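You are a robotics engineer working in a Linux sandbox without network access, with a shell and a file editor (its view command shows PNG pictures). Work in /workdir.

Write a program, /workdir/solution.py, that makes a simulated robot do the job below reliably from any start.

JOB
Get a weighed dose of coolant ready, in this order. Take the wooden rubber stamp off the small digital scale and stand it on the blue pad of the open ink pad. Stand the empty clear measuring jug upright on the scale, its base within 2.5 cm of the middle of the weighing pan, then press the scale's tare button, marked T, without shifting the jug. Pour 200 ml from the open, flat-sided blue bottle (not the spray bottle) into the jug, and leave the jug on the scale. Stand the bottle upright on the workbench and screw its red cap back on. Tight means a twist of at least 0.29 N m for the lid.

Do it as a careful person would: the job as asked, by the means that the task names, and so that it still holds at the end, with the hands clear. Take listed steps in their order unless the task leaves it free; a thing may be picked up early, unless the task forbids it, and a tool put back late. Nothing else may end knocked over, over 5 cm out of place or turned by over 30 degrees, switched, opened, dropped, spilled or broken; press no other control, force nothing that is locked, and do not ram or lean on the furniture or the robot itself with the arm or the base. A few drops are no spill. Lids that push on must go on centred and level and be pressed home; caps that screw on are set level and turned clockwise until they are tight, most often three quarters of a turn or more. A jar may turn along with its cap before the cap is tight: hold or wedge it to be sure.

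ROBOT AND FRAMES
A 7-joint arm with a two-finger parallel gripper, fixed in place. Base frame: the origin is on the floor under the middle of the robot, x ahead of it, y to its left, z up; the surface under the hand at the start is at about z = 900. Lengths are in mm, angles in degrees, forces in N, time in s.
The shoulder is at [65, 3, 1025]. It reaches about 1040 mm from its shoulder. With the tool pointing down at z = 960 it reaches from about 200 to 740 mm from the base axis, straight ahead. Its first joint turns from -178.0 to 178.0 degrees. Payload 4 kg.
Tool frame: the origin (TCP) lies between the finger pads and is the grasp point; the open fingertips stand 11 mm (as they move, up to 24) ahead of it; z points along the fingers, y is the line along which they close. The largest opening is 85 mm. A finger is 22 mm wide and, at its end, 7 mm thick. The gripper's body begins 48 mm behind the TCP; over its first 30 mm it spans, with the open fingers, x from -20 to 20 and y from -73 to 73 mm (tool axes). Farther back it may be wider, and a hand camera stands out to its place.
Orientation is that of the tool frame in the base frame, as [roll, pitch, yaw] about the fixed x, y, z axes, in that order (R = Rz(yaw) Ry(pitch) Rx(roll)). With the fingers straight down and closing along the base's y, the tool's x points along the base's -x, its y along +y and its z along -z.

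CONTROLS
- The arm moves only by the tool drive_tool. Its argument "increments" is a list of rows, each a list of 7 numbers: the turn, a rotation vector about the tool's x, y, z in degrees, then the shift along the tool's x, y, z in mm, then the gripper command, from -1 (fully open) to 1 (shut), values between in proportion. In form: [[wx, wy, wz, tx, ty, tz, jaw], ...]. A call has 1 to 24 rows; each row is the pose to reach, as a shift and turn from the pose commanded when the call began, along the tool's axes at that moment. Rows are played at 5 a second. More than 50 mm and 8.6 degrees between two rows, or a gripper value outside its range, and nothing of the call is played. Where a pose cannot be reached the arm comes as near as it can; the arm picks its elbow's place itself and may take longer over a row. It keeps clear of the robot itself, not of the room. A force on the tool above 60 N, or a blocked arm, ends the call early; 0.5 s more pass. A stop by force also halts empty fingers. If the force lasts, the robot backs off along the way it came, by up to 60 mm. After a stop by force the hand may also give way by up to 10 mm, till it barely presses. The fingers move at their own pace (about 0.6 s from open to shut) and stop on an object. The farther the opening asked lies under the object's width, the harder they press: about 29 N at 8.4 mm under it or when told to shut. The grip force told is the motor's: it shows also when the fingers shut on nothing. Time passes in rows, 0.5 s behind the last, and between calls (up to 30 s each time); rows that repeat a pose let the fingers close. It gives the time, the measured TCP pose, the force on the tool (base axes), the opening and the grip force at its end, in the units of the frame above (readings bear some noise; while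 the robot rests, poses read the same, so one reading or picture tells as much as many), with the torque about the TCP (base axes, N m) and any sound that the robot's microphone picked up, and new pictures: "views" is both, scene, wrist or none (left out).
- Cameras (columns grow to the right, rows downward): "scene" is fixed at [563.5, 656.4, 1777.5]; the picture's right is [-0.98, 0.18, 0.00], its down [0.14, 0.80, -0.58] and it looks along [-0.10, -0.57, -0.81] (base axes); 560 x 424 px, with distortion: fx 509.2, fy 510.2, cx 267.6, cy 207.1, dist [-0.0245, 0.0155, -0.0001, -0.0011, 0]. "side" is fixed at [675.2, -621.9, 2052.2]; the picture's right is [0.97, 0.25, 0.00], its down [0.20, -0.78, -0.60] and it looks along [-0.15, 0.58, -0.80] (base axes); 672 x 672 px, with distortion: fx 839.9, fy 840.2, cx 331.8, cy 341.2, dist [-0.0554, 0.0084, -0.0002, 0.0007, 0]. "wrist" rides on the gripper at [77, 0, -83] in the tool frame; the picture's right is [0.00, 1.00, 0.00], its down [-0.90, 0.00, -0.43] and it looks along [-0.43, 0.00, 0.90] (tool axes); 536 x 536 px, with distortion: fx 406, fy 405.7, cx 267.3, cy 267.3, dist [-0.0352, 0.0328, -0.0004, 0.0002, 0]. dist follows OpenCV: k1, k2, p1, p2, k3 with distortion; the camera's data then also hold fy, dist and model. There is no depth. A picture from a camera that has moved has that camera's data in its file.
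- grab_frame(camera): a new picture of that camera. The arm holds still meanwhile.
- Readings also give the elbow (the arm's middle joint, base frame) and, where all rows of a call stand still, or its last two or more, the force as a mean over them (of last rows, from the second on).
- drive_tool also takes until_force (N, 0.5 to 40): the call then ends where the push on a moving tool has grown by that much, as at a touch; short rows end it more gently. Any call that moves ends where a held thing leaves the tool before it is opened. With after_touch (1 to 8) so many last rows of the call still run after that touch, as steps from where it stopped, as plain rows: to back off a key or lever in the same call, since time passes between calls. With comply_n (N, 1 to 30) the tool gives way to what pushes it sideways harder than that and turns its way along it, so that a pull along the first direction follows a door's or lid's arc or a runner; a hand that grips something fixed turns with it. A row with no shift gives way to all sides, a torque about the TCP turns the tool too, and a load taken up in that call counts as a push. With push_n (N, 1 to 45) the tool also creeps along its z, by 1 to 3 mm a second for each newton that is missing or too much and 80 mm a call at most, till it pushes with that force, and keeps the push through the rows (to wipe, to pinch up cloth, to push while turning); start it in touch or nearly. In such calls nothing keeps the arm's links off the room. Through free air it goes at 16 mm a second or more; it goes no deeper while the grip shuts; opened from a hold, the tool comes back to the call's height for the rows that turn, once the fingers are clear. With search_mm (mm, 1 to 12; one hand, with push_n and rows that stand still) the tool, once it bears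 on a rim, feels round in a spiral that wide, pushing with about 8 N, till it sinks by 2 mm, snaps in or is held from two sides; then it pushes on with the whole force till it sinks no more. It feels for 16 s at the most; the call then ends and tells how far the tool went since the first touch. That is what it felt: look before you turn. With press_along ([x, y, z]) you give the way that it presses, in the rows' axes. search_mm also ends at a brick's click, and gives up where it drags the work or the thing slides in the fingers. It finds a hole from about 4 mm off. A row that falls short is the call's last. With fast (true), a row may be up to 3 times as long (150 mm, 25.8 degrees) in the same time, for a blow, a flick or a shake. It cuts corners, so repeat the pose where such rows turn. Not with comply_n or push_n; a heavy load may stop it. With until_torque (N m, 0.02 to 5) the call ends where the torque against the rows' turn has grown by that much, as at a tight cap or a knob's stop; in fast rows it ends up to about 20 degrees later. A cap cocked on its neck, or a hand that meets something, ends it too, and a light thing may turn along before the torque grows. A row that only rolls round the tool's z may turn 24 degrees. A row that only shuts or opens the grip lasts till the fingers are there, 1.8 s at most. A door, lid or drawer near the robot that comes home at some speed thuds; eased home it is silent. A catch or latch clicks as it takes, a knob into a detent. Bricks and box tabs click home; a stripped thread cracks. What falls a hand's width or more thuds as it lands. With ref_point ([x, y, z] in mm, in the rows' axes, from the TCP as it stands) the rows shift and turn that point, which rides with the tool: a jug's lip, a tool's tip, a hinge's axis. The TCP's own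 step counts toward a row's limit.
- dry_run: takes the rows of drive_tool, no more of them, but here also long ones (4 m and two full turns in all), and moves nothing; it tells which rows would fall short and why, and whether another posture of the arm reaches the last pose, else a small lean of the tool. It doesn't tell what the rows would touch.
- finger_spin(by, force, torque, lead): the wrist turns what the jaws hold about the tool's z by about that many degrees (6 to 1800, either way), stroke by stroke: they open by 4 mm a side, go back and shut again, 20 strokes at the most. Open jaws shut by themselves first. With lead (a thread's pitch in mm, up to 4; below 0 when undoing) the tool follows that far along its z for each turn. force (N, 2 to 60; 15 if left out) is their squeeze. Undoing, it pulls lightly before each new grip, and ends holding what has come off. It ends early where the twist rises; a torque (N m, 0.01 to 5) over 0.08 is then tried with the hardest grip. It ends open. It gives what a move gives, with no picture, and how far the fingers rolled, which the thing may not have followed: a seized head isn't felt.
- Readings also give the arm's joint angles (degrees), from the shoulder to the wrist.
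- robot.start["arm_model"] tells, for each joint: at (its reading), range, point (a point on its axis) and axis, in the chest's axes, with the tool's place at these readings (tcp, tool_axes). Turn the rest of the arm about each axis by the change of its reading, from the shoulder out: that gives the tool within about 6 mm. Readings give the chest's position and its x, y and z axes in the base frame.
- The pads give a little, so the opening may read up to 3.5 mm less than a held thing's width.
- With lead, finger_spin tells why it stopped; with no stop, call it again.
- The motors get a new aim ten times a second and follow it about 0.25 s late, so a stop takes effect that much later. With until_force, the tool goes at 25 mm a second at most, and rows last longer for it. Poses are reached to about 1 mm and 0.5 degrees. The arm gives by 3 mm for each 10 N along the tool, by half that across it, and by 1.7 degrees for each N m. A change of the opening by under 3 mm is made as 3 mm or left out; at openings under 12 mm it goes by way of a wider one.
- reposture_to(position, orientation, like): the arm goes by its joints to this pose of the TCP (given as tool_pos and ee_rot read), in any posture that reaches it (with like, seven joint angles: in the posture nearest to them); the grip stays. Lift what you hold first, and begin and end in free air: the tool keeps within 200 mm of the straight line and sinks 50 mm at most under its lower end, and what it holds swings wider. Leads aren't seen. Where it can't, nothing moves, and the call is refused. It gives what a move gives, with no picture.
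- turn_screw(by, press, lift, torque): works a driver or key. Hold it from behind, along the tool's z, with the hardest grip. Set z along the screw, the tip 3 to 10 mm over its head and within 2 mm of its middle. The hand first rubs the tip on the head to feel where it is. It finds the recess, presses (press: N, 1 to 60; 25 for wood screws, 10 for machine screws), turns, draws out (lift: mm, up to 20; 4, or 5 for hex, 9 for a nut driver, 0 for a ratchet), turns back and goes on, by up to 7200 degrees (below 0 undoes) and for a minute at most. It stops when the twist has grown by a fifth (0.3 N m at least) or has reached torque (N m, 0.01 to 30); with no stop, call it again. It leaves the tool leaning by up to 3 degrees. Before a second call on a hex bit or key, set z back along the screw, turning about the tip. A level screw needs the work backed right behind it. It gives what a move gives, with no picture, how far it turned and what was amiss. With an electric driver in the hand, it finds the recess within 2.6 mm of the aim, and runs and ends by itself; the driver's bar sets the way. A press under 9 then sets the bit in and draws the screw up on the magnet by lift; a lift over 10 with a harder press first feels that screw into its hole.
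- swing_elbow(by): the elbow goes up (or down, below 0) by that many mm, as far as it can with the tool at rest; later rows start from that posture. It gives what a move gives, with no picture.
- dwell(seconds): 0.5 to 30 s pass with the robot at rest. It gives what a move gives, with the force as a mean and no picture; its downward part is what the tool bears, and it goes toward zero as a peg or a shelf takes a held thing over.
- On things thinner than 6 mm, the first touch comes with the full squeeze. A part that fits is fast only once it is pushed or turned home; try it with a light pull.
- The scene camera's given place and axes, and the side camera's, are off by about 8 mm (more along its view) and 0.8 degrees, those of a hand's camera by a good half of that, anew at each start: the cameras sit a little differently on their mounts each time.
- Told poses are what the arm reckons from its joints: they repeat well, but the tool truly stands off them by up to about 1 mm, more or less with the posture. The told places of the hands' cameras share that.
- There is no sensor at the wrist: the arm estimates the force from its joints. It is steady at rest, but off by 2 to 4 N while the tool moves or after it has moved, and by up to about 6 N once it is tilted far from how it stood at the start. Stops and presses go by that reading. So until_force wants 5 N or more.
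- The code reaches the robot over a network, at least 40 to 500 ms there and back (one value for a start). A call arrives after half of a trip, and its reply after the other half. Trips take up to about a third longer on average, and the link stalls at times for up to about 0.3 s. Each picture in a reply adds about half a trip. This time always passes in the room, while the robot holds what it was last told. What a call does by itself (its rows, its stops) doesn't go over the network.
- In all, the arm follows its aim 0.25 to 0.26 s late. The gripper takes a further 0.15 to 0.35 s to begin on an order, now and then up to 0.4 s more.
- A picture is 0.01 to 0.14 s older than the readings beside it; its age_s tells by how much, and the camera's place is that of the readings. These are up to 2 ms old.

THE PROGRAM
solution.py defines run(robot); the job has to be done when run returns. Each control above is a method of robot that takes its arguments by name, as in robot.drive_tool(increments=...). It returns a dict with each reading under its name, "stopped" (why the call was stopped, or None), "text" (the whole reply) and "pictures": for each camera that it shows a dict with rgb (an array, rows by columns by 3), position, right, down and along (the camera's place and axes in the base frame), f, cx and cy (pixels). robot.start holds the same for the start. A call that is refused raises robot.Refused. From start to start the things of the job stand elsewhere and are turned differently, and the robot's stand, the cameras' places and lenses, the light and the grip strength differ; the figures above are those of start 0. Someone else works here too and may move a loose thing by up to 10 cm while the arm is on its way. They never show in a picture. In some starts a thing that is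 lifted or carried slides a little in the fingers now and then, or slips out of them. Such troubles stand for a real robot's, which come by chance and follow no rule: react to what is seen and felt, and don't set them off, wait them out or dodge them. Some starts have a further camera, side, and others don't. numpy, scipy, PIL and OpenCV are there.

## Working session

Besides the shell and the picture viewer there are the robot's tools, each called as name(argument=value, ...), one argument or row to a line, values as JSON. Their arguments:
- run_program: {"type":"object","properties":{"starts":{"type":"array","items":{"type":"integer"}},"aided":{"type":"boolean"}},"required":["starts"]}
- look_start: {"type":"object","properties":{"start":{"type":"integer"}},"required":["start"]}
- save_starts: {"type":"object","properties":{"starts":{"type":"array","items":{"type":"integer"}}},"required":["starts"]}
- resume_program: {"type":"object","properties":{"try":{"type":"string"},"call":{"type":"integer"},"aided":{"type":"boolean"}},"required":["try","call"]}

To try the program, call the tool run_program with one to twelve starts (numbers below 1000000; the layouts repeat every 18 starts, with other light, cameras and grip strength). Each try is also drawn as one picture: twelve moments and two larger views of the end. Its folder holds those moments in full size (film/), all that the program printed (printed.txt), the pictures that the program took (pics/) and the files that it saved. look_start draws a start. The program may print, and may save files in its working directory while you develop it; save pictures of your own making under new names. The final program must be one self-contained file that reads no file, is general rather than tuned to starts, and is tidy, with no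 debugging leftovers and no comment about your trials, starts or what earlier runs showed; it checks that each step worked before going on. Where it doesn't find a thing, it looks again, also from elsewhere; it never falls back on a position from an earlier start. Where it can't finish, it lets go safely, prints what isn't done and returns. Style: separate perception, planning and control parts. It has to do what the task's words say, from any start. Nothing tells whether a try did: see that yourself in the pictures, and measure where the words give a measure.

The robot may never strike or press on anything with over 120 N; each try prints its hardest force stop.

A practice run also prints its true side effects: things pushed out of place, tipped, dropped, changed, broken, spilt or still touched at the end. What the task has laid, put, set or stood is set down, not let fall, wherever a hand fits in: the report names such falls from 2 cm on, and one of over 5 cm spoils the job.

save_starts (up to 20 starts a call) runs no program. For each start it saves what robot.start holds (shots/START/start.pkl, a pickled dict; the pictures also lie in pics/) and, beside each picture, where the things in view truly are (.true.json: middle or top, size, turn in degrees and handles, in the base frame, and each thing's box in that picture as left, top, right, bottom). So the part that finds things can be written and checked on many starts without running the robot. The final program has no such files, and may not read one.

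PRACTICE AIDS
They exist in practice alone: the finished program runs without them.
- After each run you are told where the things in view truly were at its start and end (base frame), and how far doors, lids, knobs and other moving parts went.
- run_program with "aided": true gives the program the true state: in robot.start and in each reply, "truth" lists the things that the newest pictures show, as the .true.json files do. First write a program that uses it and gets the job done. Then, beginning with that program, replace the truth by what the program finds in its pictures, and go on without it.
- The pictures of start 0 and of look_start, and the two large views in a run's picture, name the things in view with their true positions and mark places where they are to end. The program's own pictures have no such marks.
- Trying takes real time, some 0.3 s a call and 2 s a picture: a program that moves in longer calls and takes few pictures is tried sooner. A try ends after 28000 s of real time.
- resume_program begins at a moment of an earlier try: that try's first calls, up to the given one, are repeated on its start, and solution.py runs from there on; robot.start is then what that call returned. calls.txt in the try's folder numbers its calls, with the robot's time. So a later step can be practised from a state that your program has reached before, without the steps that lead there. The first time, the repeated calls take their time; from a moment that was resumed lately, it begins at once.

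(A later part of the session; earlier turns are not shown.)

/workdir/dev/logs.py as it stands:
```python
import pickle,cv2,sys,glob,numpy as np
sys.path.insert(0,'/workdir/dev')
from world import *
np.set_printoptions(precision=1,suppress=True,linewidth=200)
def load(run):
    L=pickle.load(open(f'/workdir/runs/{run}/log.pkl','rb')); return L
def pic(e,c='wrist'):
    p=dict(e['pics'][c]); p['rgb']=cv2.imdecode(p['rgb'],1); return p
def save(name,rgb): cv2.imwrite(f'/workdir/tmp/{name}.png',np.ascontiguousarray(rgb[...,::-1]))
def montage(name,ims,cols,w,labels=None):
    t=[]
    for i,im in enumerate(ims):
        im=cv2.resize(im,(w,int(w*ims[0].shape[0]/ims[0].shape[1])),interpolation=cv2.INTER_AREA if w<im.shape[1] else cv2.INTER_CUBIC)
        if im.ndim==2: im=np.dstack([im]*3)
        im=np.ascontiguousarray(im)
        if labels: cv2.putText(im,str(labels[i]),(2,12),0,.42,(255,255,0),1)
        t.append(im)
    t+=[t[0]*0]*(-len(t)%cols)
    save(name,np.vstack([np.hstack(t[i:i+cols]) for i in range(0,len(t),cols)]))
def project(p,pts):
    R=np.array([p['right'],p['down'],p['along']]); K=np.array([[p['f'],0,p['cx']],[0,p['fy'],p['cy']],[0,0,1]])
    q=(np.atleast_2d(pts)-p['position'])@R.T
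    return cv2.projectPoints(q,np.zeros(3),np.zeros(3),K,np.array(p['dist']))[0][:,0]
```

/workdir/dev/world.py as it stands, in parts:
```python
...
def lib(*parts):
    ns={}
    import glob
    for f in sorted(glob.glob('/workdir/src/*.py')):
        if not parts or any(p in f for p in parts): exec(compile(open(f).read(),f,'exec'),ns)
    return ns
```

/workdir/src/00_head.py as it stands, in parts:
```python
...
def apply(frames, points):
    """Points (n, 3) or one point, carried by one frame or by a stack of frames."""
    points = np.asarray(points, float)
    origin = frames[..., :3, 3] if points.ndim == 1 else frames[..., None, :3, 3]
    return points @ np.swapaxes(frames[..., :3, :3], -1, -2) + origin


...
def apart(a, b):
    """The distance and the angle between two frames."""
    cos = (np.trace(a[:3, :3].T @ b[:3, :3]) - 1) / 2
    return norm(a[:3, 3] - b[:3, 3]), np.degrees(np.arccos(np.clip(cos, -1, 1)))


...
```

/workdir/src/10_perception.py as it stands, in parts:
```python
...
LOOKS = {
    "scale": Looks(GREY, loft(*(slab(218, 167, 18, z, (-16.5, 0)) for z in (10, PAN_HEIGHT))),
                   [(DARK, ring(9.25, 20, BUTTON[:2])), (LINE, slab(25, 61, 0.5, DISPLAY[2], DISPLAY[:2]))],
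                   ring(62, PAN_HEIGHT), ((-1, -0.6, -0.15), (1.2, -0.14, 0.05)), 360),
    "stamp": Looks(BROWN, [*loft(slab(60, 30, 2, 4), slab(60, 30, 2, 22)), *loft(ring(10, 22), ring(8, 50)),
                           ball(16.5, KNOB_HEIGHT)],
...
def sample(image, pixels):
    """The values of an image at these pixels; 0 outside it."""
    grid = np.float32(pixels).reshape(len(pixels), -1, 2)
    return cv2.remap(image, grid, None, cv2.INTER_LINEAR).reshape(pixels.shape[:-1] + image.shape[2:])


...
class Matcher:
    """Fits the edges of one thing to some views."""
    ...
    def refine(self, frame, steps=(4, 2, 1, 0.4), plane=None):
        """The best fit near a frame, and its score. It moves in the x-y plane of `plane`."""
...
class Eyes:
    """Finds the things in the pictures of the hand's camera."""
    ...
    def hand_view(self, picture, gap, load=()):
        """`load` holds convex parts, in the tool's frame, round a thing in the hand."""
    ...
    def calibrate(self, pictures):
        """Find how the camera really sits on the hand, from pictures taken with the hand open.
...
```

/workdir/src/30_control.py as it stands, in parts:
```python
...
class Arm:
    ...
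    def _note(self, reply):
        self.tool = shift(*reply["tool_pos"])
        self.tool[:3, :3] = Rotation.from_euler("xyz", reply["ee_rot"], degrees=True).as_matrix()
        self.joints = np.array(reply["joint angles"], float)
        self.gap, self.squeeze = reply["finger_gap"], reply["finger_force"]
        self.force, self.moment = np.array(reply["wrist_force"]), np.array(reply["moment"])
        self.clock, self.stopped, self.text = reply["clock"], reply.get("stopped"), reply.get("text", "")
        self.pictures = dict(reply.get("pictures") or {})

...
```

View /workdir/tmp/m.png

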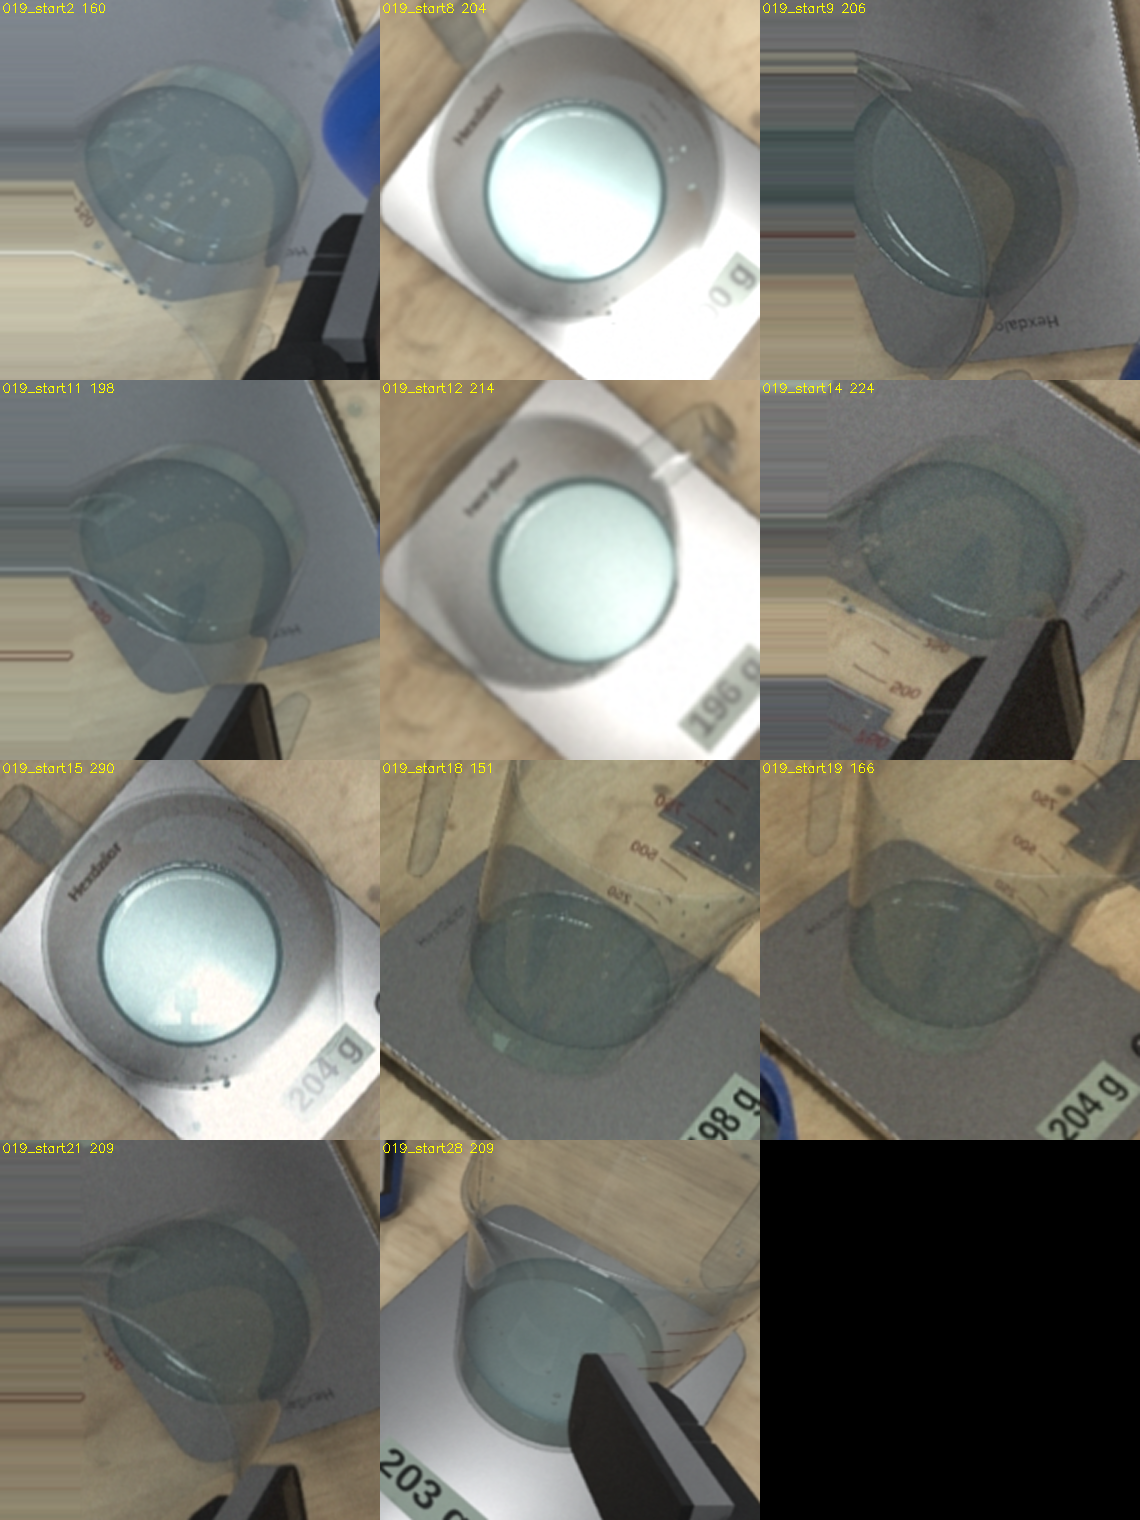

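```bash
cd /workdir && cat > tmp/t28.py <<'E'
import sys,time; sys.path.insert(0,'/workdir/dev')
from logs import *
ns=lib(); globals().update({k:v for k,v in ns.items() if k not in('load',)})
ims=[]
for r,i in (('019_start19',166),('019_start18',151),('019_start14',224)):
    L=load(r); ey=Eyes(); ey.calibrate([pic(e) for e in L[:80] if 'survey' in e['where'] and 'wrist' in e['pics']][:8])
    e=L[i]; p=pic(e); v=ey.hand_view(p,e['rep']['finger_gap']); j=e['places']['jug']
    j2,s=Matcher(LOOKS['jug'],[v]).refine(j); print(r,apart(j,j2),s)
    A,Z=np.meshgrid(np.radians(np.arange(0,360,.3)),np.arange(110,0,-.25)); R=48.3+(Z-4)*(8.5/145)
    P=np.stack([R*np.cos(A),R*np.sin(A),Z],-1)
    im=sample(p['rgb'],v.project(apply(j2,P))).astype(float); im=np.clip((im-40)*2,0,255).astype(np.uint8)
    for z in range(0,110,10):
        y=int((110-z)*4)
        for x in range(0,1200,100): cv2.line(im,(x,y),(x+6,y),(255,255,0))
        cv2.putText(im,str(z),(10,y+4),0,.4,(255,255,0))
    ims.append(im)
save('m',np.vstack(ims))
E
python tmp/t28.py
```

```text
019_start19 (np.float64(3.400000000000001), np.float64(5.188536697734784)) 0.3098450610403078
019_start18 (np.float64(0.5656854249492259), np.float64(5.188536697734784)) 0.35793341510878196
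019_start14 (np.float64(11.01635148313635), np.float64(1.7789268677964747)) 0.3555347207300098
```

View /workdir/tmp/m.png

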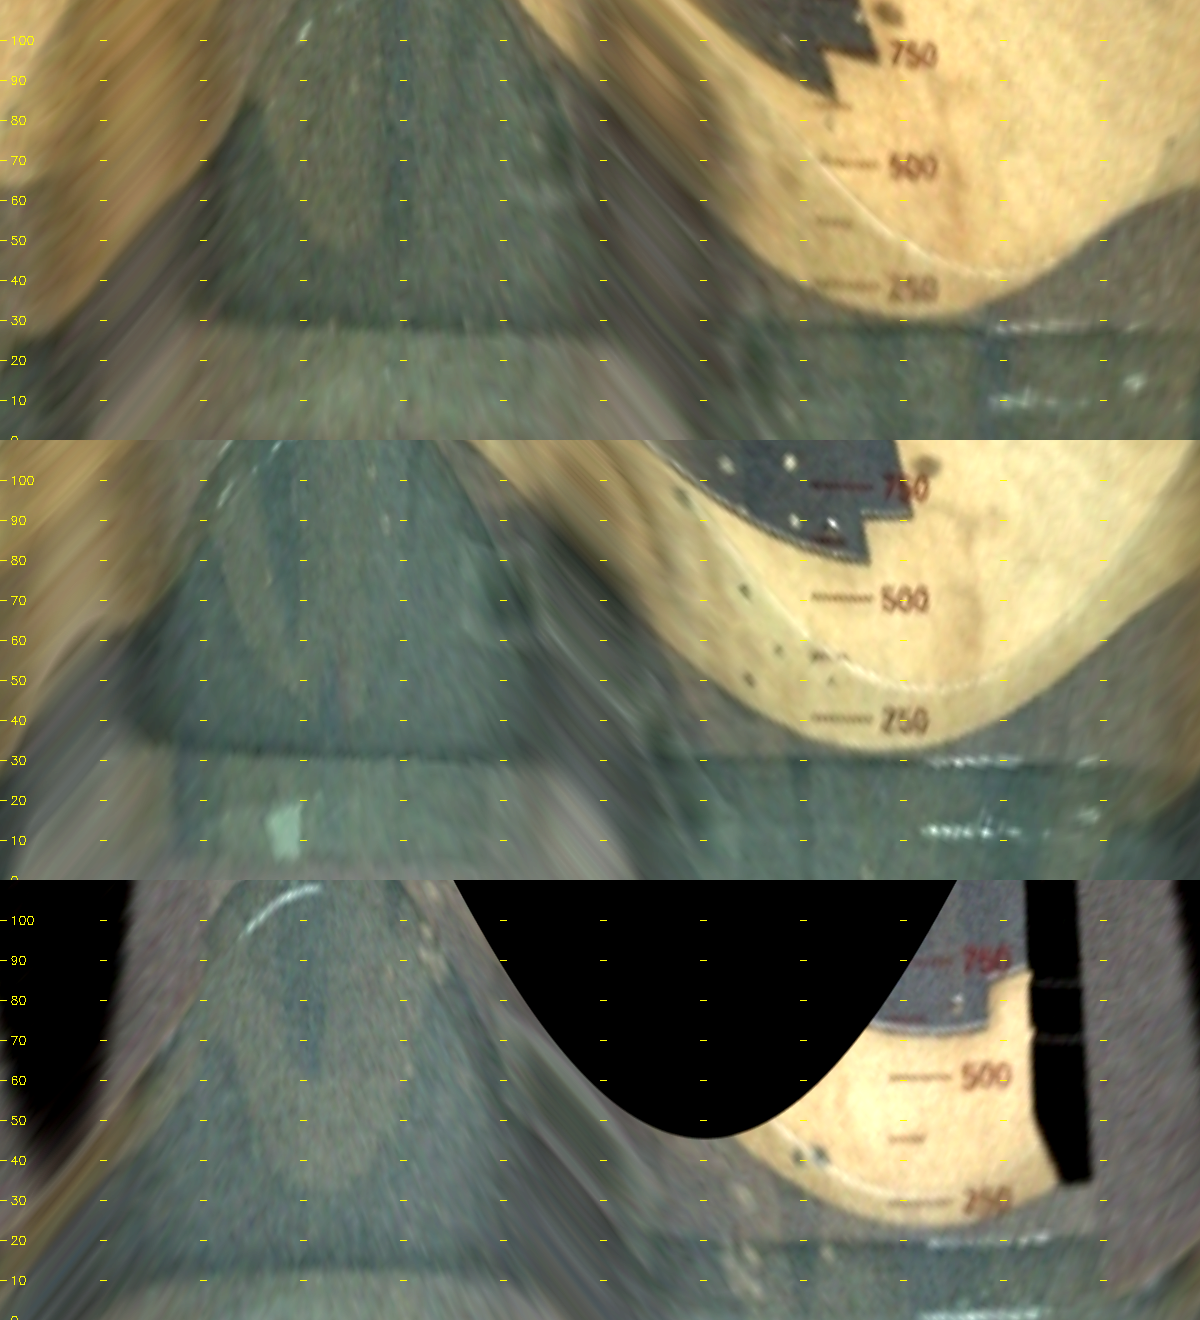

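```bash
cd /workdir && cat > tmp/t29.py <<'E'
import sys,time; sys.path.insert(0,'/workdir/dev')
from logs import *
for r in sys.argv[1:]:
    L=load(r); print(r)
    for i,e in enumerate(L):
        w=e['where']
        if e['name']!='grab_frame' and ('twist' in w or ('seat_cap/feel' in w) or 'tighten_cap/feel' in w):
            p=e['rep']; print(i,w.split('/',1)[1][-16:],p['clock'],p['tool_pos'],'F',p['wrist_force'],'M',p['moment'],'q7',p['joint angles'][6],'gap',p['finger_gap'],(p.get('stopped') or '')[:110])
E
python tmp/t29.py 019_start8 019_start21
```

```text
019_start8
220 t_cap/feel/drive 418.4 [506.8, 132.2, 1152.1] F [2.1, 0.7, -0.3] M [-0.28, 0.26, 0.08] q7 157.5 gap 39.2 stopped in row 7: the force on the tool changed by as much as was asked; the commanded pose now lies on the ro
222 t_cap/feel/drive 421.6 [505.7, 132.5, 1152.2] F [2.4, 0.7, 0.9] M [-0.33, 0.08, 0.15] q7 157.3 gap 39.2 stopped in row 6: the force on the tool changed by as much as was asked; the commanded pose now lies on the ro
224 t_cap/feel/drive 426.5 [505.3, 131.3, 1136.4] F [0.9, 0.3, -0.2] M [-0.19, 0.09, -0.15] q7 157.3 gap 39.2 stopped in row 15: the force on the tool changed by as much as was asked; the commanded pose now lies on the r
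226 twist/hold_still 428.6 [505.2, 131.2, 1136.4] F [0.6, -0.9, 25.4] M [-0.4, 0.32, -0.1] q7 157.3 gap 39.2 
227 twist/roll 430.0 [505.3, 131.4, 1136.3] F [1.7, 0.5, 0.4] M [-0.19, 0.05, 0.13] q7 143.4 gap 39.2 stopped in row 2: the torque grew by the amount asked; the commanded pose is now the measured one
228 twist/hold_still 431.4 [505.4, 131.5, 1136.3] F [1.4, 0.5, 4.1] M [-0.2, 0.06, 0.11] q7 143.3 gap 39.2 
237 feel/drive 444.3 [505.8, 131.9, 1153.4] F [2.1, -0.3, 1.0] M [-0.24, 0.33, -0.04] q7 157.1 gap 21.6 stopped in row 10: the force on the tool changed by as much as was asked; the commanded pose now lies on the r
238 twist/hold_still 445.9 [505.0, 132.2, 1152.8] F [2.1, -1.1, 37.8] M [-0.44, 0.49, 0.03] q7 156.9 gap 22.9 
239 twist/roll 449.3 [505.1, 131.0, 1151.9] F [0.4, -3.2, 44.0] M [-0.36, 0.71, -0.09] q7 110.3 gap 23.1 
240 twist/hold_still 450.7 [505.9, 131.9, 1152.8] F [2.6, -1.2, 6.6] M [-0.35, 0.48, -0.08] q7 110.0 gap 21.6 
247 feel/drive 461.3 [506.0, 131.2, 1152.9] F [2.4, 0.0, 0.9] M [-0.31, 0.31, 0.04] q7 110.3 gap 22.4 stopped in row 11: the force on the tool changed by as much as was asked; the commanded pose now lies on the r
248 twist/hold_still 462.9 [505.0, 130.9, 1152.2] F [0.7, -1.9, 37.9] M [-0.35, 0.63, 0.07] q7 110.2 gap 24.0 
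249 twist/roll 466.7 [504.5, 131.0, 1151.3] F [-2.0, -0.8, 46.6] M [-0.71, 0.52, -0.07] q7 62.6 gap 24.0 
250 twist/hold_still 468.1 [505.6, 130.8, 1152.1] F [-1.0, 0.1, 7.1] M [-0.53, 0.05, -0.05] q7 62.7 gap 22.0 
257 feel/drive 478.2 [506.3, 131.9, 1152.3] F [1.7, -0.8, 1.3] M [-0.07, 0.23, -0.26] q7 62.4 gap 21.6 stopped in row 11: the force on the tool changed by as much as was asked; the commanded pose now lies on the r
258 twist/hold_still 479.8 [505.3, 131.7, 1151.6] F [0.1, -1.5, 36.6] M [-0.25, 0.54, -0.19] q7 62.3 gap 23.1 
259 twist/roll 481.5 [506.0, 132.5, 1152.5] F [2.8, 0.5, 1.7] M [-0.16, 0.39, 0.03] q7 51.7 gap 21.6 stopped in row 4: the torque grew by the amount asked; the commanded pose is now the measured one
260 twist/hold_still 482.8 [506.0, 132.5, 1152.4] F [3.0, 0.3, 2.8] M [-0.14, 0.43, 0.04] q7 51.7 gap 21.6 
267 feel/drive 492.9 [505.0, 132.1, 1152.5] F [2.4, -0.4, 0.1] M [-0.15, 0.37, 0.09] q7 51.8 gap 22.0 stopped in row 11: the force on the tool changed by as much as was asked; the commanded pose now lies on the r
268 twist/hold_still 494.5 [504.1, 132.2, 1151.5] F [1.1, -0.8, 36.1] M [-0.27, 0.64, -0.01] q7 51.6 gap 23.5 
269 twist/roll 497.8 [504.6, 131.5, 1150.9] F [0.4, -0.2, 43.3] M [-0.4, 0.35, -0.2] q7 4.3 gap 23.5 
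270 twist/hold_still 499.2 [505.2, 131.2, 1151.6] F [0.6, -1.0, 6.3] M [-0.29, 0.0, -0.14] q7 4.3 gap 22.0 
277 feel/drive 510.2 [504.7, 131.4, 1151.7] F [1.6, 0.4, 0.9] M [-0.28, 0.19, -0.02] q7 4.5 gap 22.4 stopped in row 12: the force on the tool changed by as much as was asked; the commanded pose now lies on the r
278 twist/hold_still 512.5 [504.7, 129.4, 1151.2] F [2.6, -1.7, 39.3] M [-0.45, 0.5, 0.04] q7 4.2 gap 14.3 
279 twist/roll 515.9 [503.7, 128.7, 1149.4] F [-2.3, -4.3, 44.3] M [-0.23, 0.74, 0.09] q7 -42.6 gap 24.4 
280 twist/hold_still 517.3 [504.8, 130.5, 1150.6] F [0.5, -1.1, 8.2] M [-0.27, 0.29, 0.02] q7 -42.8 gap 22.0 
287 feel/drive 527.9 [505.6, 131.9, 1150.9] F [1.2, 0.4, 1.0] M [-0.48, 0.2, 0.01] q7 -42.9 gap 22.4 stopped in row 12: the force on the tool changed by as much as was asked; the commanded pose now lies on the r
288 twist/hold_still 530.0 [505.4, 130.8, 1148.2] F [-1.1, -1.6, 33.0] M [-0.18, 0.36, -0.01] q7 -42.7 gap 35.2 
289 twist/roll 533.1 [505.8, 130.6, 1151.1] F [2.3, 1.1, 3.5] M [-0.53, 0.29, -0.09] q7 -64.6 gap 22.0 stopped in row 7: the torque grew by the amount asked; the commanded pose is now the measured one
290 twist/hold_still 534.5 [505.7, 130.6, 1151.3] F [2.1, 0.9, 1.3] M [-0.52, 0.26, -0.08] q7 -64.7 gap 22.0 
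019_start21
185 t_cap/feel/drive 287.5 [418.3, 354.9, 1157.4] F [-0.4, -0.4, 0.6] M [0.13, 0.03, 0.29] q7 151.8 gap 39.1 stopped in row 7: the force on the tool changed by as much as was asked; the commanded pose now lies on the ro
187 t_cap/feel/drive 290.3 [418.7, 355.1, 1157.1] F [1.6, 0.3, 1.2] M [-0.02, 0.33, 0.24] q7 151.8 gap 39.1 stopped in row 6: the force on the tool changed by as much as was asked; the commanded pose now lies on the ro
189 t_cap/feel/drive 294.7 [419.5, 354.0, 1141.9] F [-0.1, 1.7, 1.2] M [-0.22, -0.02, 0.05] q7 151.5 gap 39.1 stopped in row 15: the force on the tool changed by as much as was asked; the commanded pose now lies on the r
191 twist/hold_still 296.2 [419.3, 354.0, 1141.9] F [1.0, 2.1, 16.8] M [-0.42, -0.05, -0.01] q7 151.4 gap 39.1 
192 twist/roll 297.7 [419.4, 354.4, 1141.6] F [-0.7, 0.4, -0.5] M [0.17, 0.07, 0.23] q7 134.3 gap 39.1 stopped in row 2: the torque grew by the amount asked; the commanded pose is now the measured one
193 twist/hold_still 298.9 [419.4, 354.5, 1141.6] F [-1.4, 1.1, 3.6] M [-0.12, -0.01, 0.23] q7 134.2 gap 39.1 
202 feel/drive 309.3 [420.3, 354.4, 1153.5] F [0.3, 1.6, 1.1] M [-0.24, 0.07, 0.23] q7 152.4 gap 21.7 stopped in row 10: the force on the tool changed by as much as was asked; the commanded pose now lies on the r
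203 twist/hold_still 310.7 [419.6, 354.2, 1152.6] F [2.7, 0.9, 36.6] M [-0.38, 0.2, 0.35] q7 152.0 gap 23.9 
204 twist/roll 313.8 [418.9, 352.8, 1152.0] F [0.6, -4.1, 44.9] M [-0.32, 0.09, 0.18] q7 105.7 gap 25.1 
205 twist/hold_still 315.0 [419.6, 354.1, 1152.7] F [-0.7, -0.7, 8.4] M [-0.09, 0.0, 0.06] q7 105.7 gap 22.0 
212 feel/drive 324.0 [420.2, 354.7, 1153.0] F [0.0, 0.0, 1.2] M [0.09, 0.02, 0.12] q7 105.7 gap 22.3 stopped in row 11: the force on the tool changed by as much as was asked; the commanded pose now lies on the r
213 twist/hold_still 326.0 [419.7, 353.9, 1152.2] F [1.5, -1.8, 36.4] M [0.01, 0.15, 0.13] q7 105.4 gap 24.5 
214 twist/roll 329.9 [418.3, 353.3, 1151.3] F [-2.4, -2.2, 44.5] M [-0.35, 0.19, 0.19] q7 58.8 gap 25.7 
215 twist/hold_still 331.6 [418.7, 354.4, 1152.5] F [-0.7, 0.9, -0.7] M [-0.11, -0.09, -0.03] q7 58.9 gap 21.1 stopped in row 3: the held thing left the tool; the commanded pose is now the measured one
222 feel/drive 339.8 [422.0, 355.9, 1152.3] F [-0.1, 1.1, 0.5] M [-0.2, 0.08, 0.24] q7 59.1 gap 21.7 stopped in row 12: the force on the tool changed by as much as was asked; the commanded pose now lies on the r
223 twist/hold_still 341.1 [420.3, 355.0, 1151.3] F [-1.2, 0.8, 33.8] M [-0.14, 0.02, 0.21] q7 58.9 gap 24.8 
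224 twist/roll 344.7 [420.3, 354.8, 1150.8] F [0.1, -0.7, 43.7] M [-0.39, 0.16, 0.14] q7 12.0 gap 24.8 
225 twist/hold_still 345.8 [421.9, 355.1, 1151.7] F [0.2, -1.4, 9.0] M [-0.06, 0.03, 0.17] q7 12.2 gap 22.0 
232 feel/drive 354.7 [421.5, 353.9, 1151.7] F [-0.7, 0.5, 0.6] M [-0.11, -0.04, 0.45] q7 12.4 gap 22.0 stopped in row 12: the force on the tool changed by as much as was asked; the commanded pose now lies on the r
233 twist/hold_still 356.0 [420.3, 353.7, 1151.0] F [-0.7, 1.3, 34.5] M [-0.36, -0.09, 0.37] q7 12.1 gap 23.9 
234 twist/roll 359.2 [420.2, 352.3, 1150.2] F [-0.6, -2.2, 42.8] M [-0.2, 0.5, 0.12] q7 -34.3 gap 25.1 
235 twist/hold_still 360.3 [420.6, 354.2, 1151.0] F [-2.0, 0.6, 7.4] M [-0.14, 0.12, 0.0] q7 -34.5 gap 22.0 
242 feel/drive 369.1 [422.1, 353.5, 1151.1] F [-0.2, 0.9, 0.0] M [-0.12, -0.03, 0.12] q7 -34.4 gap 22.3 stopped in row 13: the force on the tool changed by as much as was asked; the commanded pose now lies on the r
243 twist/hold_still 371.0 [422.0, 353.1, 1150.5] F [-0.1, -0.6, 34.8] M [-0.35, 0.25, 0.24] q7 -34.6 gap 23.6 
244 twist/roll 374.7 [421.4, 354.6, 1151.3] F [-0.1, 0.1, 4.1] M [0.06, 0.0, 0.33] q7 -79.2 gap 21.7 stopped in row 13: the torque grew by the amount asked; the commanded pose is now the measured one
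245 twist/hold_still 375.9 [421.3, 353.8, 1151.1] F [0.2, -0.9, 1.1] M [0.07, 0.14, 0.27] q7 -79.2 gap 22.3 
252 feel/drive 384.5 [423.1, 355.2, 1150.8] F [-0.2, 1.0, 1.5] M [0.03, 0.11, 0.27] q7 -79.0 gap 22.3 stopped in row 12: the force on the tool changed by as much as was asked; the commanded pose now lies on the r
253 twist/hold_still 386.4 [422.4, 354.2, 1150.0] F [-2.0, 1.0, 35.9] M [-0.16, 0.26, 0.25] q7 -79.1 gap 24.5 
254 twist/roll 387.4 [422.5, 355.1, 1151.3] F [-0.5, 1.8, 2.5] M [-0.11, 0.02, -0.05] q7 -82.0 gap 21.7 stopped in row 3: the torque grew by the amount asked; the commanded pose is now the measured one
255 twist/hold_still 388.6 [422.8, 355.1, 1151.3] F [-0.8, 2.0, 1.7] M [-0.16, -0.03, 0.01] q7 -82.0 gap 21.7 
```

```bash
cd /workdir && grep -n "restand\|recover" runs/019_start21/trace.txt | grep -v picture | cut -c1-260 | head -40; python - <<'E'
import sys; sys.path.insert(0,'dev')
from logs import *
L=load('019_start21'); o=None
for i,e in enumerate(L):
    t=e['T'].get('coolant bottle')
    if t!=o and 'pour/pour' not in e['where']: print(i,e['where'],t['centre'],t['yaw'],t['tilt'])
    o=t
E
```

```text
75:62 pour/restand_bottle/transfer/take/come_up/grip/hold_still 123.7 drive_ p[297.7, 114.6, 1052.0] F[-0.2, 0.8, -0.1] Mz0.16 gap 64.8/0.1 q[23, -11, -2, 115, -1, 68, -56] 
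76:63 pour/restand_bottle/transfer/take/come_up/travel/follow/repose 125.8 repost p[183.4, 281.8, 1223.7] F[-1.0, 0.5, 0.6] Mz-0.08 gap 64.8/0.0 q[22, -21, -15, 97, -27, 82, -74]  miss 1
77:64 pour/restand_bottle/transfer/take/come_up/travel/follow/repose 129.3 repost p[409.0, 152.1, 1309.7] F[-0.5, 0.9, 0.0] Mz0.02 gap 64.8/0.0 q[33, 1, 3, 60, 8, 101, -18]  miss 8
78:65 pour/restand_bottle/transfer/take/come_up/travel/follow/repose 131.5 repost p[402.0, 340.2, 1230.8] F[-1.0, 0.0, 0.8] Mz0.19 gap 64.8/0.0 q[43, 17, -1, 53, -1, 98, 7]  miss 1
81:67 pour/restand_bottle/transfer/take/come_up/advance/move/drive 132.8 drive_ p[410.1, 350.8, 1166.7] F[-0.6, 1.2, 1.2] Mz0.14 gap 64.8/0.0 q[43, 17, -2, 66, -1, 86, 8] 
84:69 pour/restand_bottle/transfer/take/feel/drive 135.5 drive_ p[416.2, 358.2, 1122.2] F[-0.5, 1.0, 0.2] Mz0.14 gap 64.8/0.0 q[43, 18, -2, 72, -1, 78, 8] 
85:70 pour/restand_bottle/transfer/take/grip/hold_still 137.4 drive_ p[415.7, 358.5, 1123.8] F[-2.8, 1.5, 2.9] Mz0.14 gap 33.2/24.6 q[42, 18, -2, 72, -1, 78, 8] 
86:71 pour/restand_bottle/transfer/take/move/drive 138.9 drive_ p[415.5, 358.6, 1177.5] F[0.4, 0.4, 0.9] Mz0.03 gap 0.0/6.2 q[43, 18, -2, 62, -1, 87, 7] ['stopped in row 4: the held thing left the tool; the commanded pose is now the measured one']
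87:72 recover/wait 139.9 dwell p[415.6, 358.7, 1177.4] F[0.6, 0.5, 0.5] Mz0.03 gap 0.0/19.8 q[43, 18, -2, 62, -1, 88, 7] 
88:73 recover/go_back/rise_to/move/drive 141.1 drive_ p[415.6, 358.9, 1237.6] F[-0.5, 0.7, -0.1] Mz0.19 gap 0.0/20.8 q[43, 21, -2, 47, 0, 100, 6] 
93:77 pour/restand_bottle/transfer/take/come_up/grip/hold_still 146.5 drive_ p[368.5, 311.4, 1320.7] F[-0.7, 1.0, -0.1] Mz0.08 gap 64.8/0.1 q[44, 8, -2, 50, 1, 100, 0] 
94:78 pour/restand_bottle/transfer/take/come_up/travel/follow/repose 147.7 repost p[403.8, 335.3, 1230.2] F[-0.7, 0.9, 0.8] Mz0.18 gap 64.8/0.1 q[41, 17, -3, 54, -1, 98, 8]  miss 3
97:80 pour/restand_bottle/transfer/take/come_up/advance/move/drive 149.0 drive_ p[411.5, 345.9, 1166.6] F[-1.3, 0.7, 0.7] Mz0.09 gap 64.8/0.1 q[41, 16, -3, 66, -1, 85, 8] 
100:82 pour/restand_bottle/transfer/take/feel/drive 151.6 drive_ p[419.3, 351.7, 1123.4] F[-0.3, 0.6, 0.7] Mz0.25 gap 64.8/0.1 q[41, 17, -3, 73, -1, 78, 8] 
101:83 pour/restand_bottle/transfer/take/grip/hold_still 153.1 drive_ p[418.5, 351.8, 1123.5] F[-1.4, 1.3, 1.7] Mz0.16 gap 33.2/24.8 q[41, 17, -3, 73, -1, 78, 8] 
102:84 pour/restand_bottle/transfer/take/move/drive 154.5 drive_ p[419.4, 352.1, 1176.6] F[0.4, 1.7, -10.2] Mz0.16 gap 32.9/24.9 q[41, 18, -4, 62, 0, 88, 8] 
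103:85 pour/restand_bottle/transfer/advance/move/drive 158.2 drive_ p[417.0, 355.2, 1179.1] F[-0.9, 1.0, -10.4] Mz0.14 gap 32.9/24.7 q[57, 23, 11, 54, 7, 98, -61] 
104:86 pour/restand_bottle/transfer/advance/move/drive 159.3 drive_ p[417.2, 354.6, 1157.9] F[-2.2, 0.6, -9.5] Mz0.15 gap 32.9/24.6 q[58, 23, 11, 59, 7, 94, -62] 
105:87 pour/restand_bottle/transfer/set_down/move/drive 160.2 drive_ p[416.7, 354.0, 1150.9] F[-1.4, 1.0, -9.3] Mz0.18 gap 32.9/24.6 q[57, 23, 11, 60, 6, 92, -62] 
106:88 pour/restand_bottle/transfer/set_down/feel/drive 162.8 drive_ p[416.8, 354.6, 1132.0] F[-0.3, 1.6, -7.9] Mz0.05 gap 32.9/24.8 q[57, 22, 10, 64, 6, 88, -63] ["stopped in row 10: the force on the tool changed by as much as was asked; the commanded pose no
107:89 pour/restand_bottle/transfer/set_down/feel/drive 164.0 drive_ p[416.8, 355.1, 1131.9] F[-0.3, 1.6, -7.2] Mz0.08 gap 32.9/24.2 q[57, 22, 10, 64, 6, 89, -63] ["stopped in row 3: the force on the tool changed by as much as was asked; the commanded pose now
108:90 pour/restand_bottle/transfer/set_down/release/grip/hold_still 165.8 drive_ p[417.0, 355.1, 1131.9] F[-0.7, 1.4, 0.5] Mz0.04 gap 65.7/0.0 q[58, 22, 10, 64, 7, 88, -63] 
109:91 pour/restand_bottle/transfer/withdraw/move/drive 167.1 drive_ p[400.8, 358.9, 1210.3] F[0.0, 1.1, -0.2] Mz-0.08 gap 65.7/0.1 q[58, 24, 10, 47, 7, 104, -62] 
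0  [415.0, 361.0, 1011.0] 37.0 0
70 pour/restand_bottle/transfer/take/grip/hold_still [416.0, 360.0, 1012.0] 37.0 0
71 pour/restand_bottle/transfer/take/move/drive [417.0, 356.0, 1012.0] 37.0 1
72 recover/wait [418.0, 355.0, 1011.0] 37.0 0
83 pour/restand_bottle/transfer/take/grip/hold_still [419.0, 354.0, 1012.0] 37.0 1
84 pour/restand_bottle/transfer/take/move/drive [420.0, 353.0, 1056.0] 37.0 0
85 pour/restand_bottle/transfer/advance/move/drive [419.0, 354.0, 1058.0] -30.0 0
86 pour/restand_bottle/transfer/advance/move/drive [419.0, 354.0, 1037.0] -30.0 0
87 pour/restand_bottle/transfer/set_down/move/drive [417.0, 354.0, 1030.0] -30.0 0
88 pour/restand_bottle/transfer/set_down/feel/drive [418.0, 355.0, 1012.0] -30.0 0
90 pour/restand_bottle/transfer/set_down/release/grip/hold_still [419.0, 355.0, 1011.0] -30.0 0
100 pour/take/grip/hold_still [419.0, 354.0, 1012.0] -30.0 0
101 pour/take/move/drive [419.0, 353.0, 1121.0] -31.0 0
102 pour/follow/repose [349.0, 332.0, 1226.0] -43.0 9
103 pour/follow/repose [322.0, 283.0, 1178.0] -67.0 28
104 pour/follow/repose [403.0, 309.0, 1109.0] -72.0 25
105 pour/swing_to/glide/drive [403.0, 309.0, 1109.0] -72.0 25
107 pour/watch_jug [403.0, 308.0, 1108.0] -72.0 25
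108 pour/swing_to/glide/drive [430.0, 283.0, 1112.0] -77.0 49
109 pour/watch_jug [431.0, 283.0, 1112.0] -77.0 49
110 pour/watch_jug [430.0, 283.0, 1112.0] -77.0 49
159 pour/go_back/swing_to/glide/drive [403.0, 308.0, 1108.0] -72.0 24
160 pour/go_back/repose [322.0, 282.0, 1179.0] -67.0 28
161 pour/go_back/repose [350.0, 331.0, 1226.0] -43.0 9
162 pour/go_back/repose [419.0, 353.0, 1121.0] -31.0 1
163 pour/go_back/set_down/move/drive [419.0, 355.0, 1033.0] -30.0 1
164 pour/go_back/set_down/feel/drive [419.0, 355.0, 1012.0] -30.0 0
165 pour/go_back/set_down/release/grip/hold_still [419.0, 354.0, 1011.0] -30.0 0
189 put_cap_on/seat_cap/feel/drive [419.0, 354.0, 1012.0] -30.0 0
192 put_cap_on/twist/roll [419.0, 355.0, 1012.0] -29.0 0
195 put_cap_on/go_back/grip/hold_still [419.0, 355.0, 1011.0] -29.0 0
204 tighten_cap/twist/roll [419.0, 355.0, 1012.0] -29.0 0
207 tighten_cap/go_back/grip/hold_still [419.0, 355.0, 1011.0] -29.0 0
215 tighten_cap/twist/hold_still [420.0, 355.0, 1011.0] -28.0 0
224 tighten_cap/twist/roll [420.0, 355.0, 1011.0] -29.0 0
234 tighten_cap/twist/roll [421.0, 356.0, 1011.0] -29.0 0
235 tighten_cap/twist/hold_still [420.0, 356.0, 1012.0] -29.0 0
237 tighten_cap/go_back/grip/hold_still [420.0, 355.0, 1011.0] -29.0 0
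244 tighten_cap/twist/roll [422.0, 358.0, 1012.0] -34.0 0
245 tighten_cap/twist/hold_still [422.0, 358.0, 1011.0] -34.0 0
254 tighten_cap/twist/roll [422.0, 358.0, 1012.0] -36.0 0
257 tighten_cap/go_back/grip/hold_still [422.0, 359.0, 1011.0] -36.0 0
```

```bash
cd /workdir && grep "pour/" runs/019_start9/trace.txt | grep -v "picture\|pour/pour" | cut -c1-230 | tail -32; grep '^##' runs/019_start9/trace.txt | grep -v confirm | grep '=' | cut -c1-900;  grep '^##' runs/019_start15/trace.txt | grep -v confirm | grep '=' | cut -c1-500
```

```text
66 pour/restand_bottle/transfer/take/come_up/travel/follow/repose 125.8 repost p[238.2, 285.0, 1233.0] F[0.1, 0.6, 0.0] Mz-0.03 gap 65.2/0.2 q[56, 5, -2, 67, 0, 108, -3]  miss 2
68 pour/restand_bottle/transfer/take/come_up/advance/move/drive 127.4 drive_ p[238.9, 284.3, 1168.4] F[0.0, -1.1, -0.2] Mz-0.01 gap 65.2/0.1 q[56, 3, -2, 81, 0, 96, -2] 
70 pour/restand_bottle/transfer/take/feel/drive 130.6 drive_ p[238.9, 284.8, 1122.2] F[0.5, -0.1, 1.6] Mz0.13 gap 65.2/0.1 q[55, 3, -3, 89, 0, 88, -2] 
71 pour/restand_bottle/transfer/take/grip/hold_still 132.2 drive_ p[239.3, 284.6, 1122.8] F[1.3, 0.2, 2.1] Mz0.08 gap 34.0/22.0 q[55, 3, -3, 89, 0, 88, -2] 
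72 pour/restand_bottle/transfer/take/move/drive 133.8 drive_ p[238.6, 284.7, 1178.1] F[1.3, -0.1, -9.3] Mz0.03 gap 34.0/21.8 q[55, 4, -3, 79, 0, 98, -3] 
73 pour/restand_bottle/transfer/advance/move/drive 137.9 drive_ p[288.9, 361.4, 1177.2] F[-0.6, 0.3, -9.7] Mz0.12 gap 34.0/21.6 q[60, 16, 3, 63, -1, 100, -71] 
74 pour/restand_bottle/transfer/advance/move/drive 139.1 drive_ p[288.0, 359.9, 1159.0] F[1.3, 0.4, -8.6] Mz0.06 gap 34.0/21.8 q[60, 16, 3, 67, -1, 97, -72] 
75 pour/restand_bottle/transfer/set_down/move/drive 140.1 drive_ p[288.5, 359.9, 1150.8] F[1.0, 0.1, -8.5] Mz-0.01 gap 34.0/21.6 q[60, 15, 3, 69, -1, 95, -71] 
76 pour/restand_bottle/transfer/set_down/feel/drive 143.3 drive_ p[289.5, 359.7, 1126.8] F[0.9, -0.2, -8.3] Mz-0.06 gap 34.0/21.5 q[60, 15, 3, 74, -1, 91, -72] ["stopped in row 12: the force on the tool changed by as much as was a
77 pour/restand_bottle/transfer/set_down/release/grip/hold_still 144.8 drive_ p[288.4, 359.7, 1127.1] F[1.5, 0.0, 0.3] Mz-0.05 gap 65.5/0.2 q[60, 15, 3, 74, -1, 91, -72] 
78 pour/restand_bottle/transfer/withdraw/move/drive 146.2 drive_ p[288.4, 359.3, 1207.0] F[1.0, 0.3, -0.6] Mz0.14 gap 65.5/0.0 q[59, 17, 3, 56, -1, 106, -72] 
80 pour/take/come_up/grip/hold_still 148.2 drive_ p[288.3, 359.3, 1207.1] F[1.0, 0.2, -0.4] Mz0.15 gap 85.2/0.2 q[59, 17, 3, 56, -1, 107, -72] 
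81 pour/take/come_up/travel/follow/repose 149.9 repost p[256.8, 352.1, 1198.1] F[1.4, -0.2, 0.4] Mz0.21 gap 85.2/0.1 q[66, 17, -7, 60, 16, 109, -87]  miss 1
82 pour/take/come_up/travel/follow/repose 151.9 repost p[228.8, 353.4, 1185.7] F[1.9, 0.9, 0.5] Mz-0.32 gap 85.2/0.1 q[77, 19, -16, 68, 36, 111, -106]  miss 2
83 pour/take/come_up/travel/follow/repose 153.9 repost p[222.1, 378.6, 1189.8] F[2.4, 0.9, -0.4] Mz-0.29 gap 85.2/0.1 q[83, 23, -28, 81, 59, 113, -120]  miss 2
85 pour/take/come_up/advance/move/drive 156.0 drive_ p[252.5, 369.7, 1114.8] F[3.5, 2.8, -0.2] Mz-0.62 gap 85.2/0.1 q[98, 33, -6, 99, 65, 106, -139] 
87 pour/take/feel/drive 161.2 drive_ p[262.1, 367.4, 1014.3] F[3.5, 2.6, 0.7] Mz-0.64 gap 85.2/0.1 q[98, 45, -5, 104, 64, 100, -153] 
88 pour/take/feel/drive 162.7 drive_ p[276.9, 364.3, 1008.0] F[3.1, 2.7, 0.3] Mz-0.78 gap 85.2/0.0 q[97, 45, -5, 105, 65, 98, -154] 
89 pour/take/grip/hold_still 164.4 drive_ p[276.1, 364.7, 1008.2] F[2.5, 2.9, -0.2] Mz-0.79 gap 57.1/21.9 q[97, 45, -5, 105, 65, 98, -154] 
90 pour/take/move/drive 166.3 drive_ p[276.5, 364.6, 1117.8] F[2.5, 1.8, -9.4] Mz-0.6 gap 57.1/21.5 q[97, 33, -5, 101, 67, 104, -139] 
91 pour/follow/repose 168.5 repost p[259.4, 293.3, 1111.7] F[2.7, 1.7, -9.8] Mz-0.35 gap 57.1/21.9 q[71, 21, -34, 101, 54, 106, -145]  miss 2
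92 pour/swing_to/glide/drive 169.4 drive_ p[259.3, 293.8, 1110.9] F[2.6, 1.8, -9.4] Mz-0.37 gap 57.1/21.4 q[70, 21, -34, 101, 54, 105, -145] 
95 pour/swing_to/glide/drive 173.6 drive_ p[301.5, 295.9, 1119.9] F[1.2, 2.0, -9.1] Mz-0.21 gap 57.1/21.8 q[54, 12, -30, 92, 40, 91, -137] 
167 pour/go_back/swing_to/glide/drive 251.5 drive_ p[283.2, 289.6, 1121.7] F[1.1, 1.1, -7.4] Mz-0.16 gap 57.1/21.9 q[45, 4, -34, 96, 32, 83, -126] 
168 pour/go_back/swing_to/glide/drive 255.2 drive_ p[260.2, 293.0, 1111.0] F[1.8, 1.6, -7.6] Mz-0.4 gap 57.1/21.6 q[69, 21, -36, 101, 54, 106, -146] 
169 pour/go_back/repose 257.5 repost p[276.3, 364.5, 1117.6] F[3.7, 2.1, -6.8] Mz-0.64 gap 57.1/21.8 q[97, 33, -5, 101, 67, 104, -139]  miss 0
170 pour/go_back/set_down/move/drive 259.0 drive_ p[276.2, 364.1, 1036.0] F[3.2, 2.3, -6.5] Mz-0.71 gap 57.1/22.5 q[97, 42, -4, 105, 66, 99, -151] 
171 pour/go_back/set_down/feel/drive 261.9 drive_ p[276.9, 364.3, 1014.6] F[3.8, 0.9, -5.4] Mz-0.52 gap 57.1/21.4 q[97, 44, -4, 105, 65, 98, -153] ["stopped in row 11: the force on the tool changed by as much as was asked; the com
172 pour/go_back/set_down/release/grip/hold_still 263.4 drive_ p[275.9, 364.8, 1014.5] F[3.1, 1.2, 0.1] Mz-0.58 gap 85.2/0.0 q[97, 44, -4, 105, 65, 98, -153] 
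173 pour/go_back/move/drive 264.7 drive_ p[262.3, 367.4, 1014.7] F[2.9, 2.1, -0.1] Mz-0.7 gap 85.2/0.0 q[98, 45, -5, 104, 64, 100, -153] 
174 pour/go_back/move/drive 266.2 drive_ p[252.0, 369.2, 1115.4] F[2.9, 1.5, 0.4] Mz-0.56 gap 85.2/0.0 q[99, 33, -6, 99, 65, 105, -139] 
175 pour/go_back/move/drive 267.9 drive_ p[222.9, 378.1, 1189.6] F[2.5, 1.6, -0.4] Mz-0.49 gap 85.2/0.1 q[92, 22, -15, 81, 56, 109, -118] 
## 75.9:50.0(40)=0 77.2:51.5(41)=0 78.3:53.0(42)=0 79.3:54.5(44)=0 80.3:56.0(45)=0 81.3:57.5(47)=0 82.4:59.0(48)=0 83.4:60.5(50)=0 84.5:62.0(51)=0 85.5:63.5(52)=0 86.5:65.0(54)=0 87.6:66.5(56)=0 88.6:68.0(57)=0 89.6:69.5(58)=0 90.9:71.0(60)=0 91.9:72.5(62)=0 92.9:74.0(63)=0 94.0:75.5(64)=0 95.1:77.0(66)=0 96.1:78.5(67)=0 97.1:80.0(69)=0 98.1:81.5(70)=0 99.1:83.0(72)=6 0.2:83.7(73)=29 1.2:84.4(73)=42 2.2:85.1(74)=59 3.2:85.8(75)=73 4.3:86.5(76)=89 5.3:87.1(76)=108 6.3:87.1(76)=122 7.6:87.3(76)=132 8.6:87.8(77)=140 9.6:88.1(77)=150 10.6:88.1(77)=159 11.6:88.1(77)=165 12.7:88.1(77)=171 13.7:88.1(77)=176 14.7:88.1(77)=181 15.7:88.1(77)=182 16.8:88.3(77)=183 17.8:88.5(78)=183 18.8:88.8(78)=185 19.8:88.8(78)=187 20.8:88.8(78)=190 21.9:88.8(78)=191 22.9:88.9(78)=192 23.9:89.1(78)=197 25.3:84.1(73)=198 26.4:84.1(73)=193 27.4:84.1(73)=193 28.6:87.6(76)=193 29.6:87.6(76)=193 30.7:87.7(77)=193 31.7
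## squeeze 21.6 onset 83.0(72)=6 last 194 194 195 198 199 199 199 fallbacks 0 of 69
## 21.2:50.0(50)=0 22.3:51.5(51)=0 23.3:53.0(53)=0 24.2:54.5(54)=0 25.2:56.0(55)=0 26.1:57.5(56)=0 27.0:59.0(57)=0 28.1:60.5(59)=0 29.0:62.0(60)=0 30.0:63.5(61)=0 30.9:65.0(62)=0 31.9:66.5(64)=0 32.8:68.0(65)=0 33.8:69.5(66)=0 34.8:71.0(67)=0 35.7:72.5(69)=0 36.6:74.0(71)=0 37.8:75.5(72)=14 38.9:76.2(73)=32 39.8:76.9(73)=46 40.9:77.6(74)=62 41.8:78.3(74)=75 42.8:79.0(76)=87 43.8:79.7(76)=107 44.7:79.7(76)=120 45.6:79.8(76)=129 46.6:80.2(77)=136 47.5:80.7(77)=147 48.5:80.7(77)=157 49.4:80.7(77)=1
## squeeze 21.1 onset 75.5(72)=14 last 197 197 198 201 203 204 204 fallbacks 0 of 64
```

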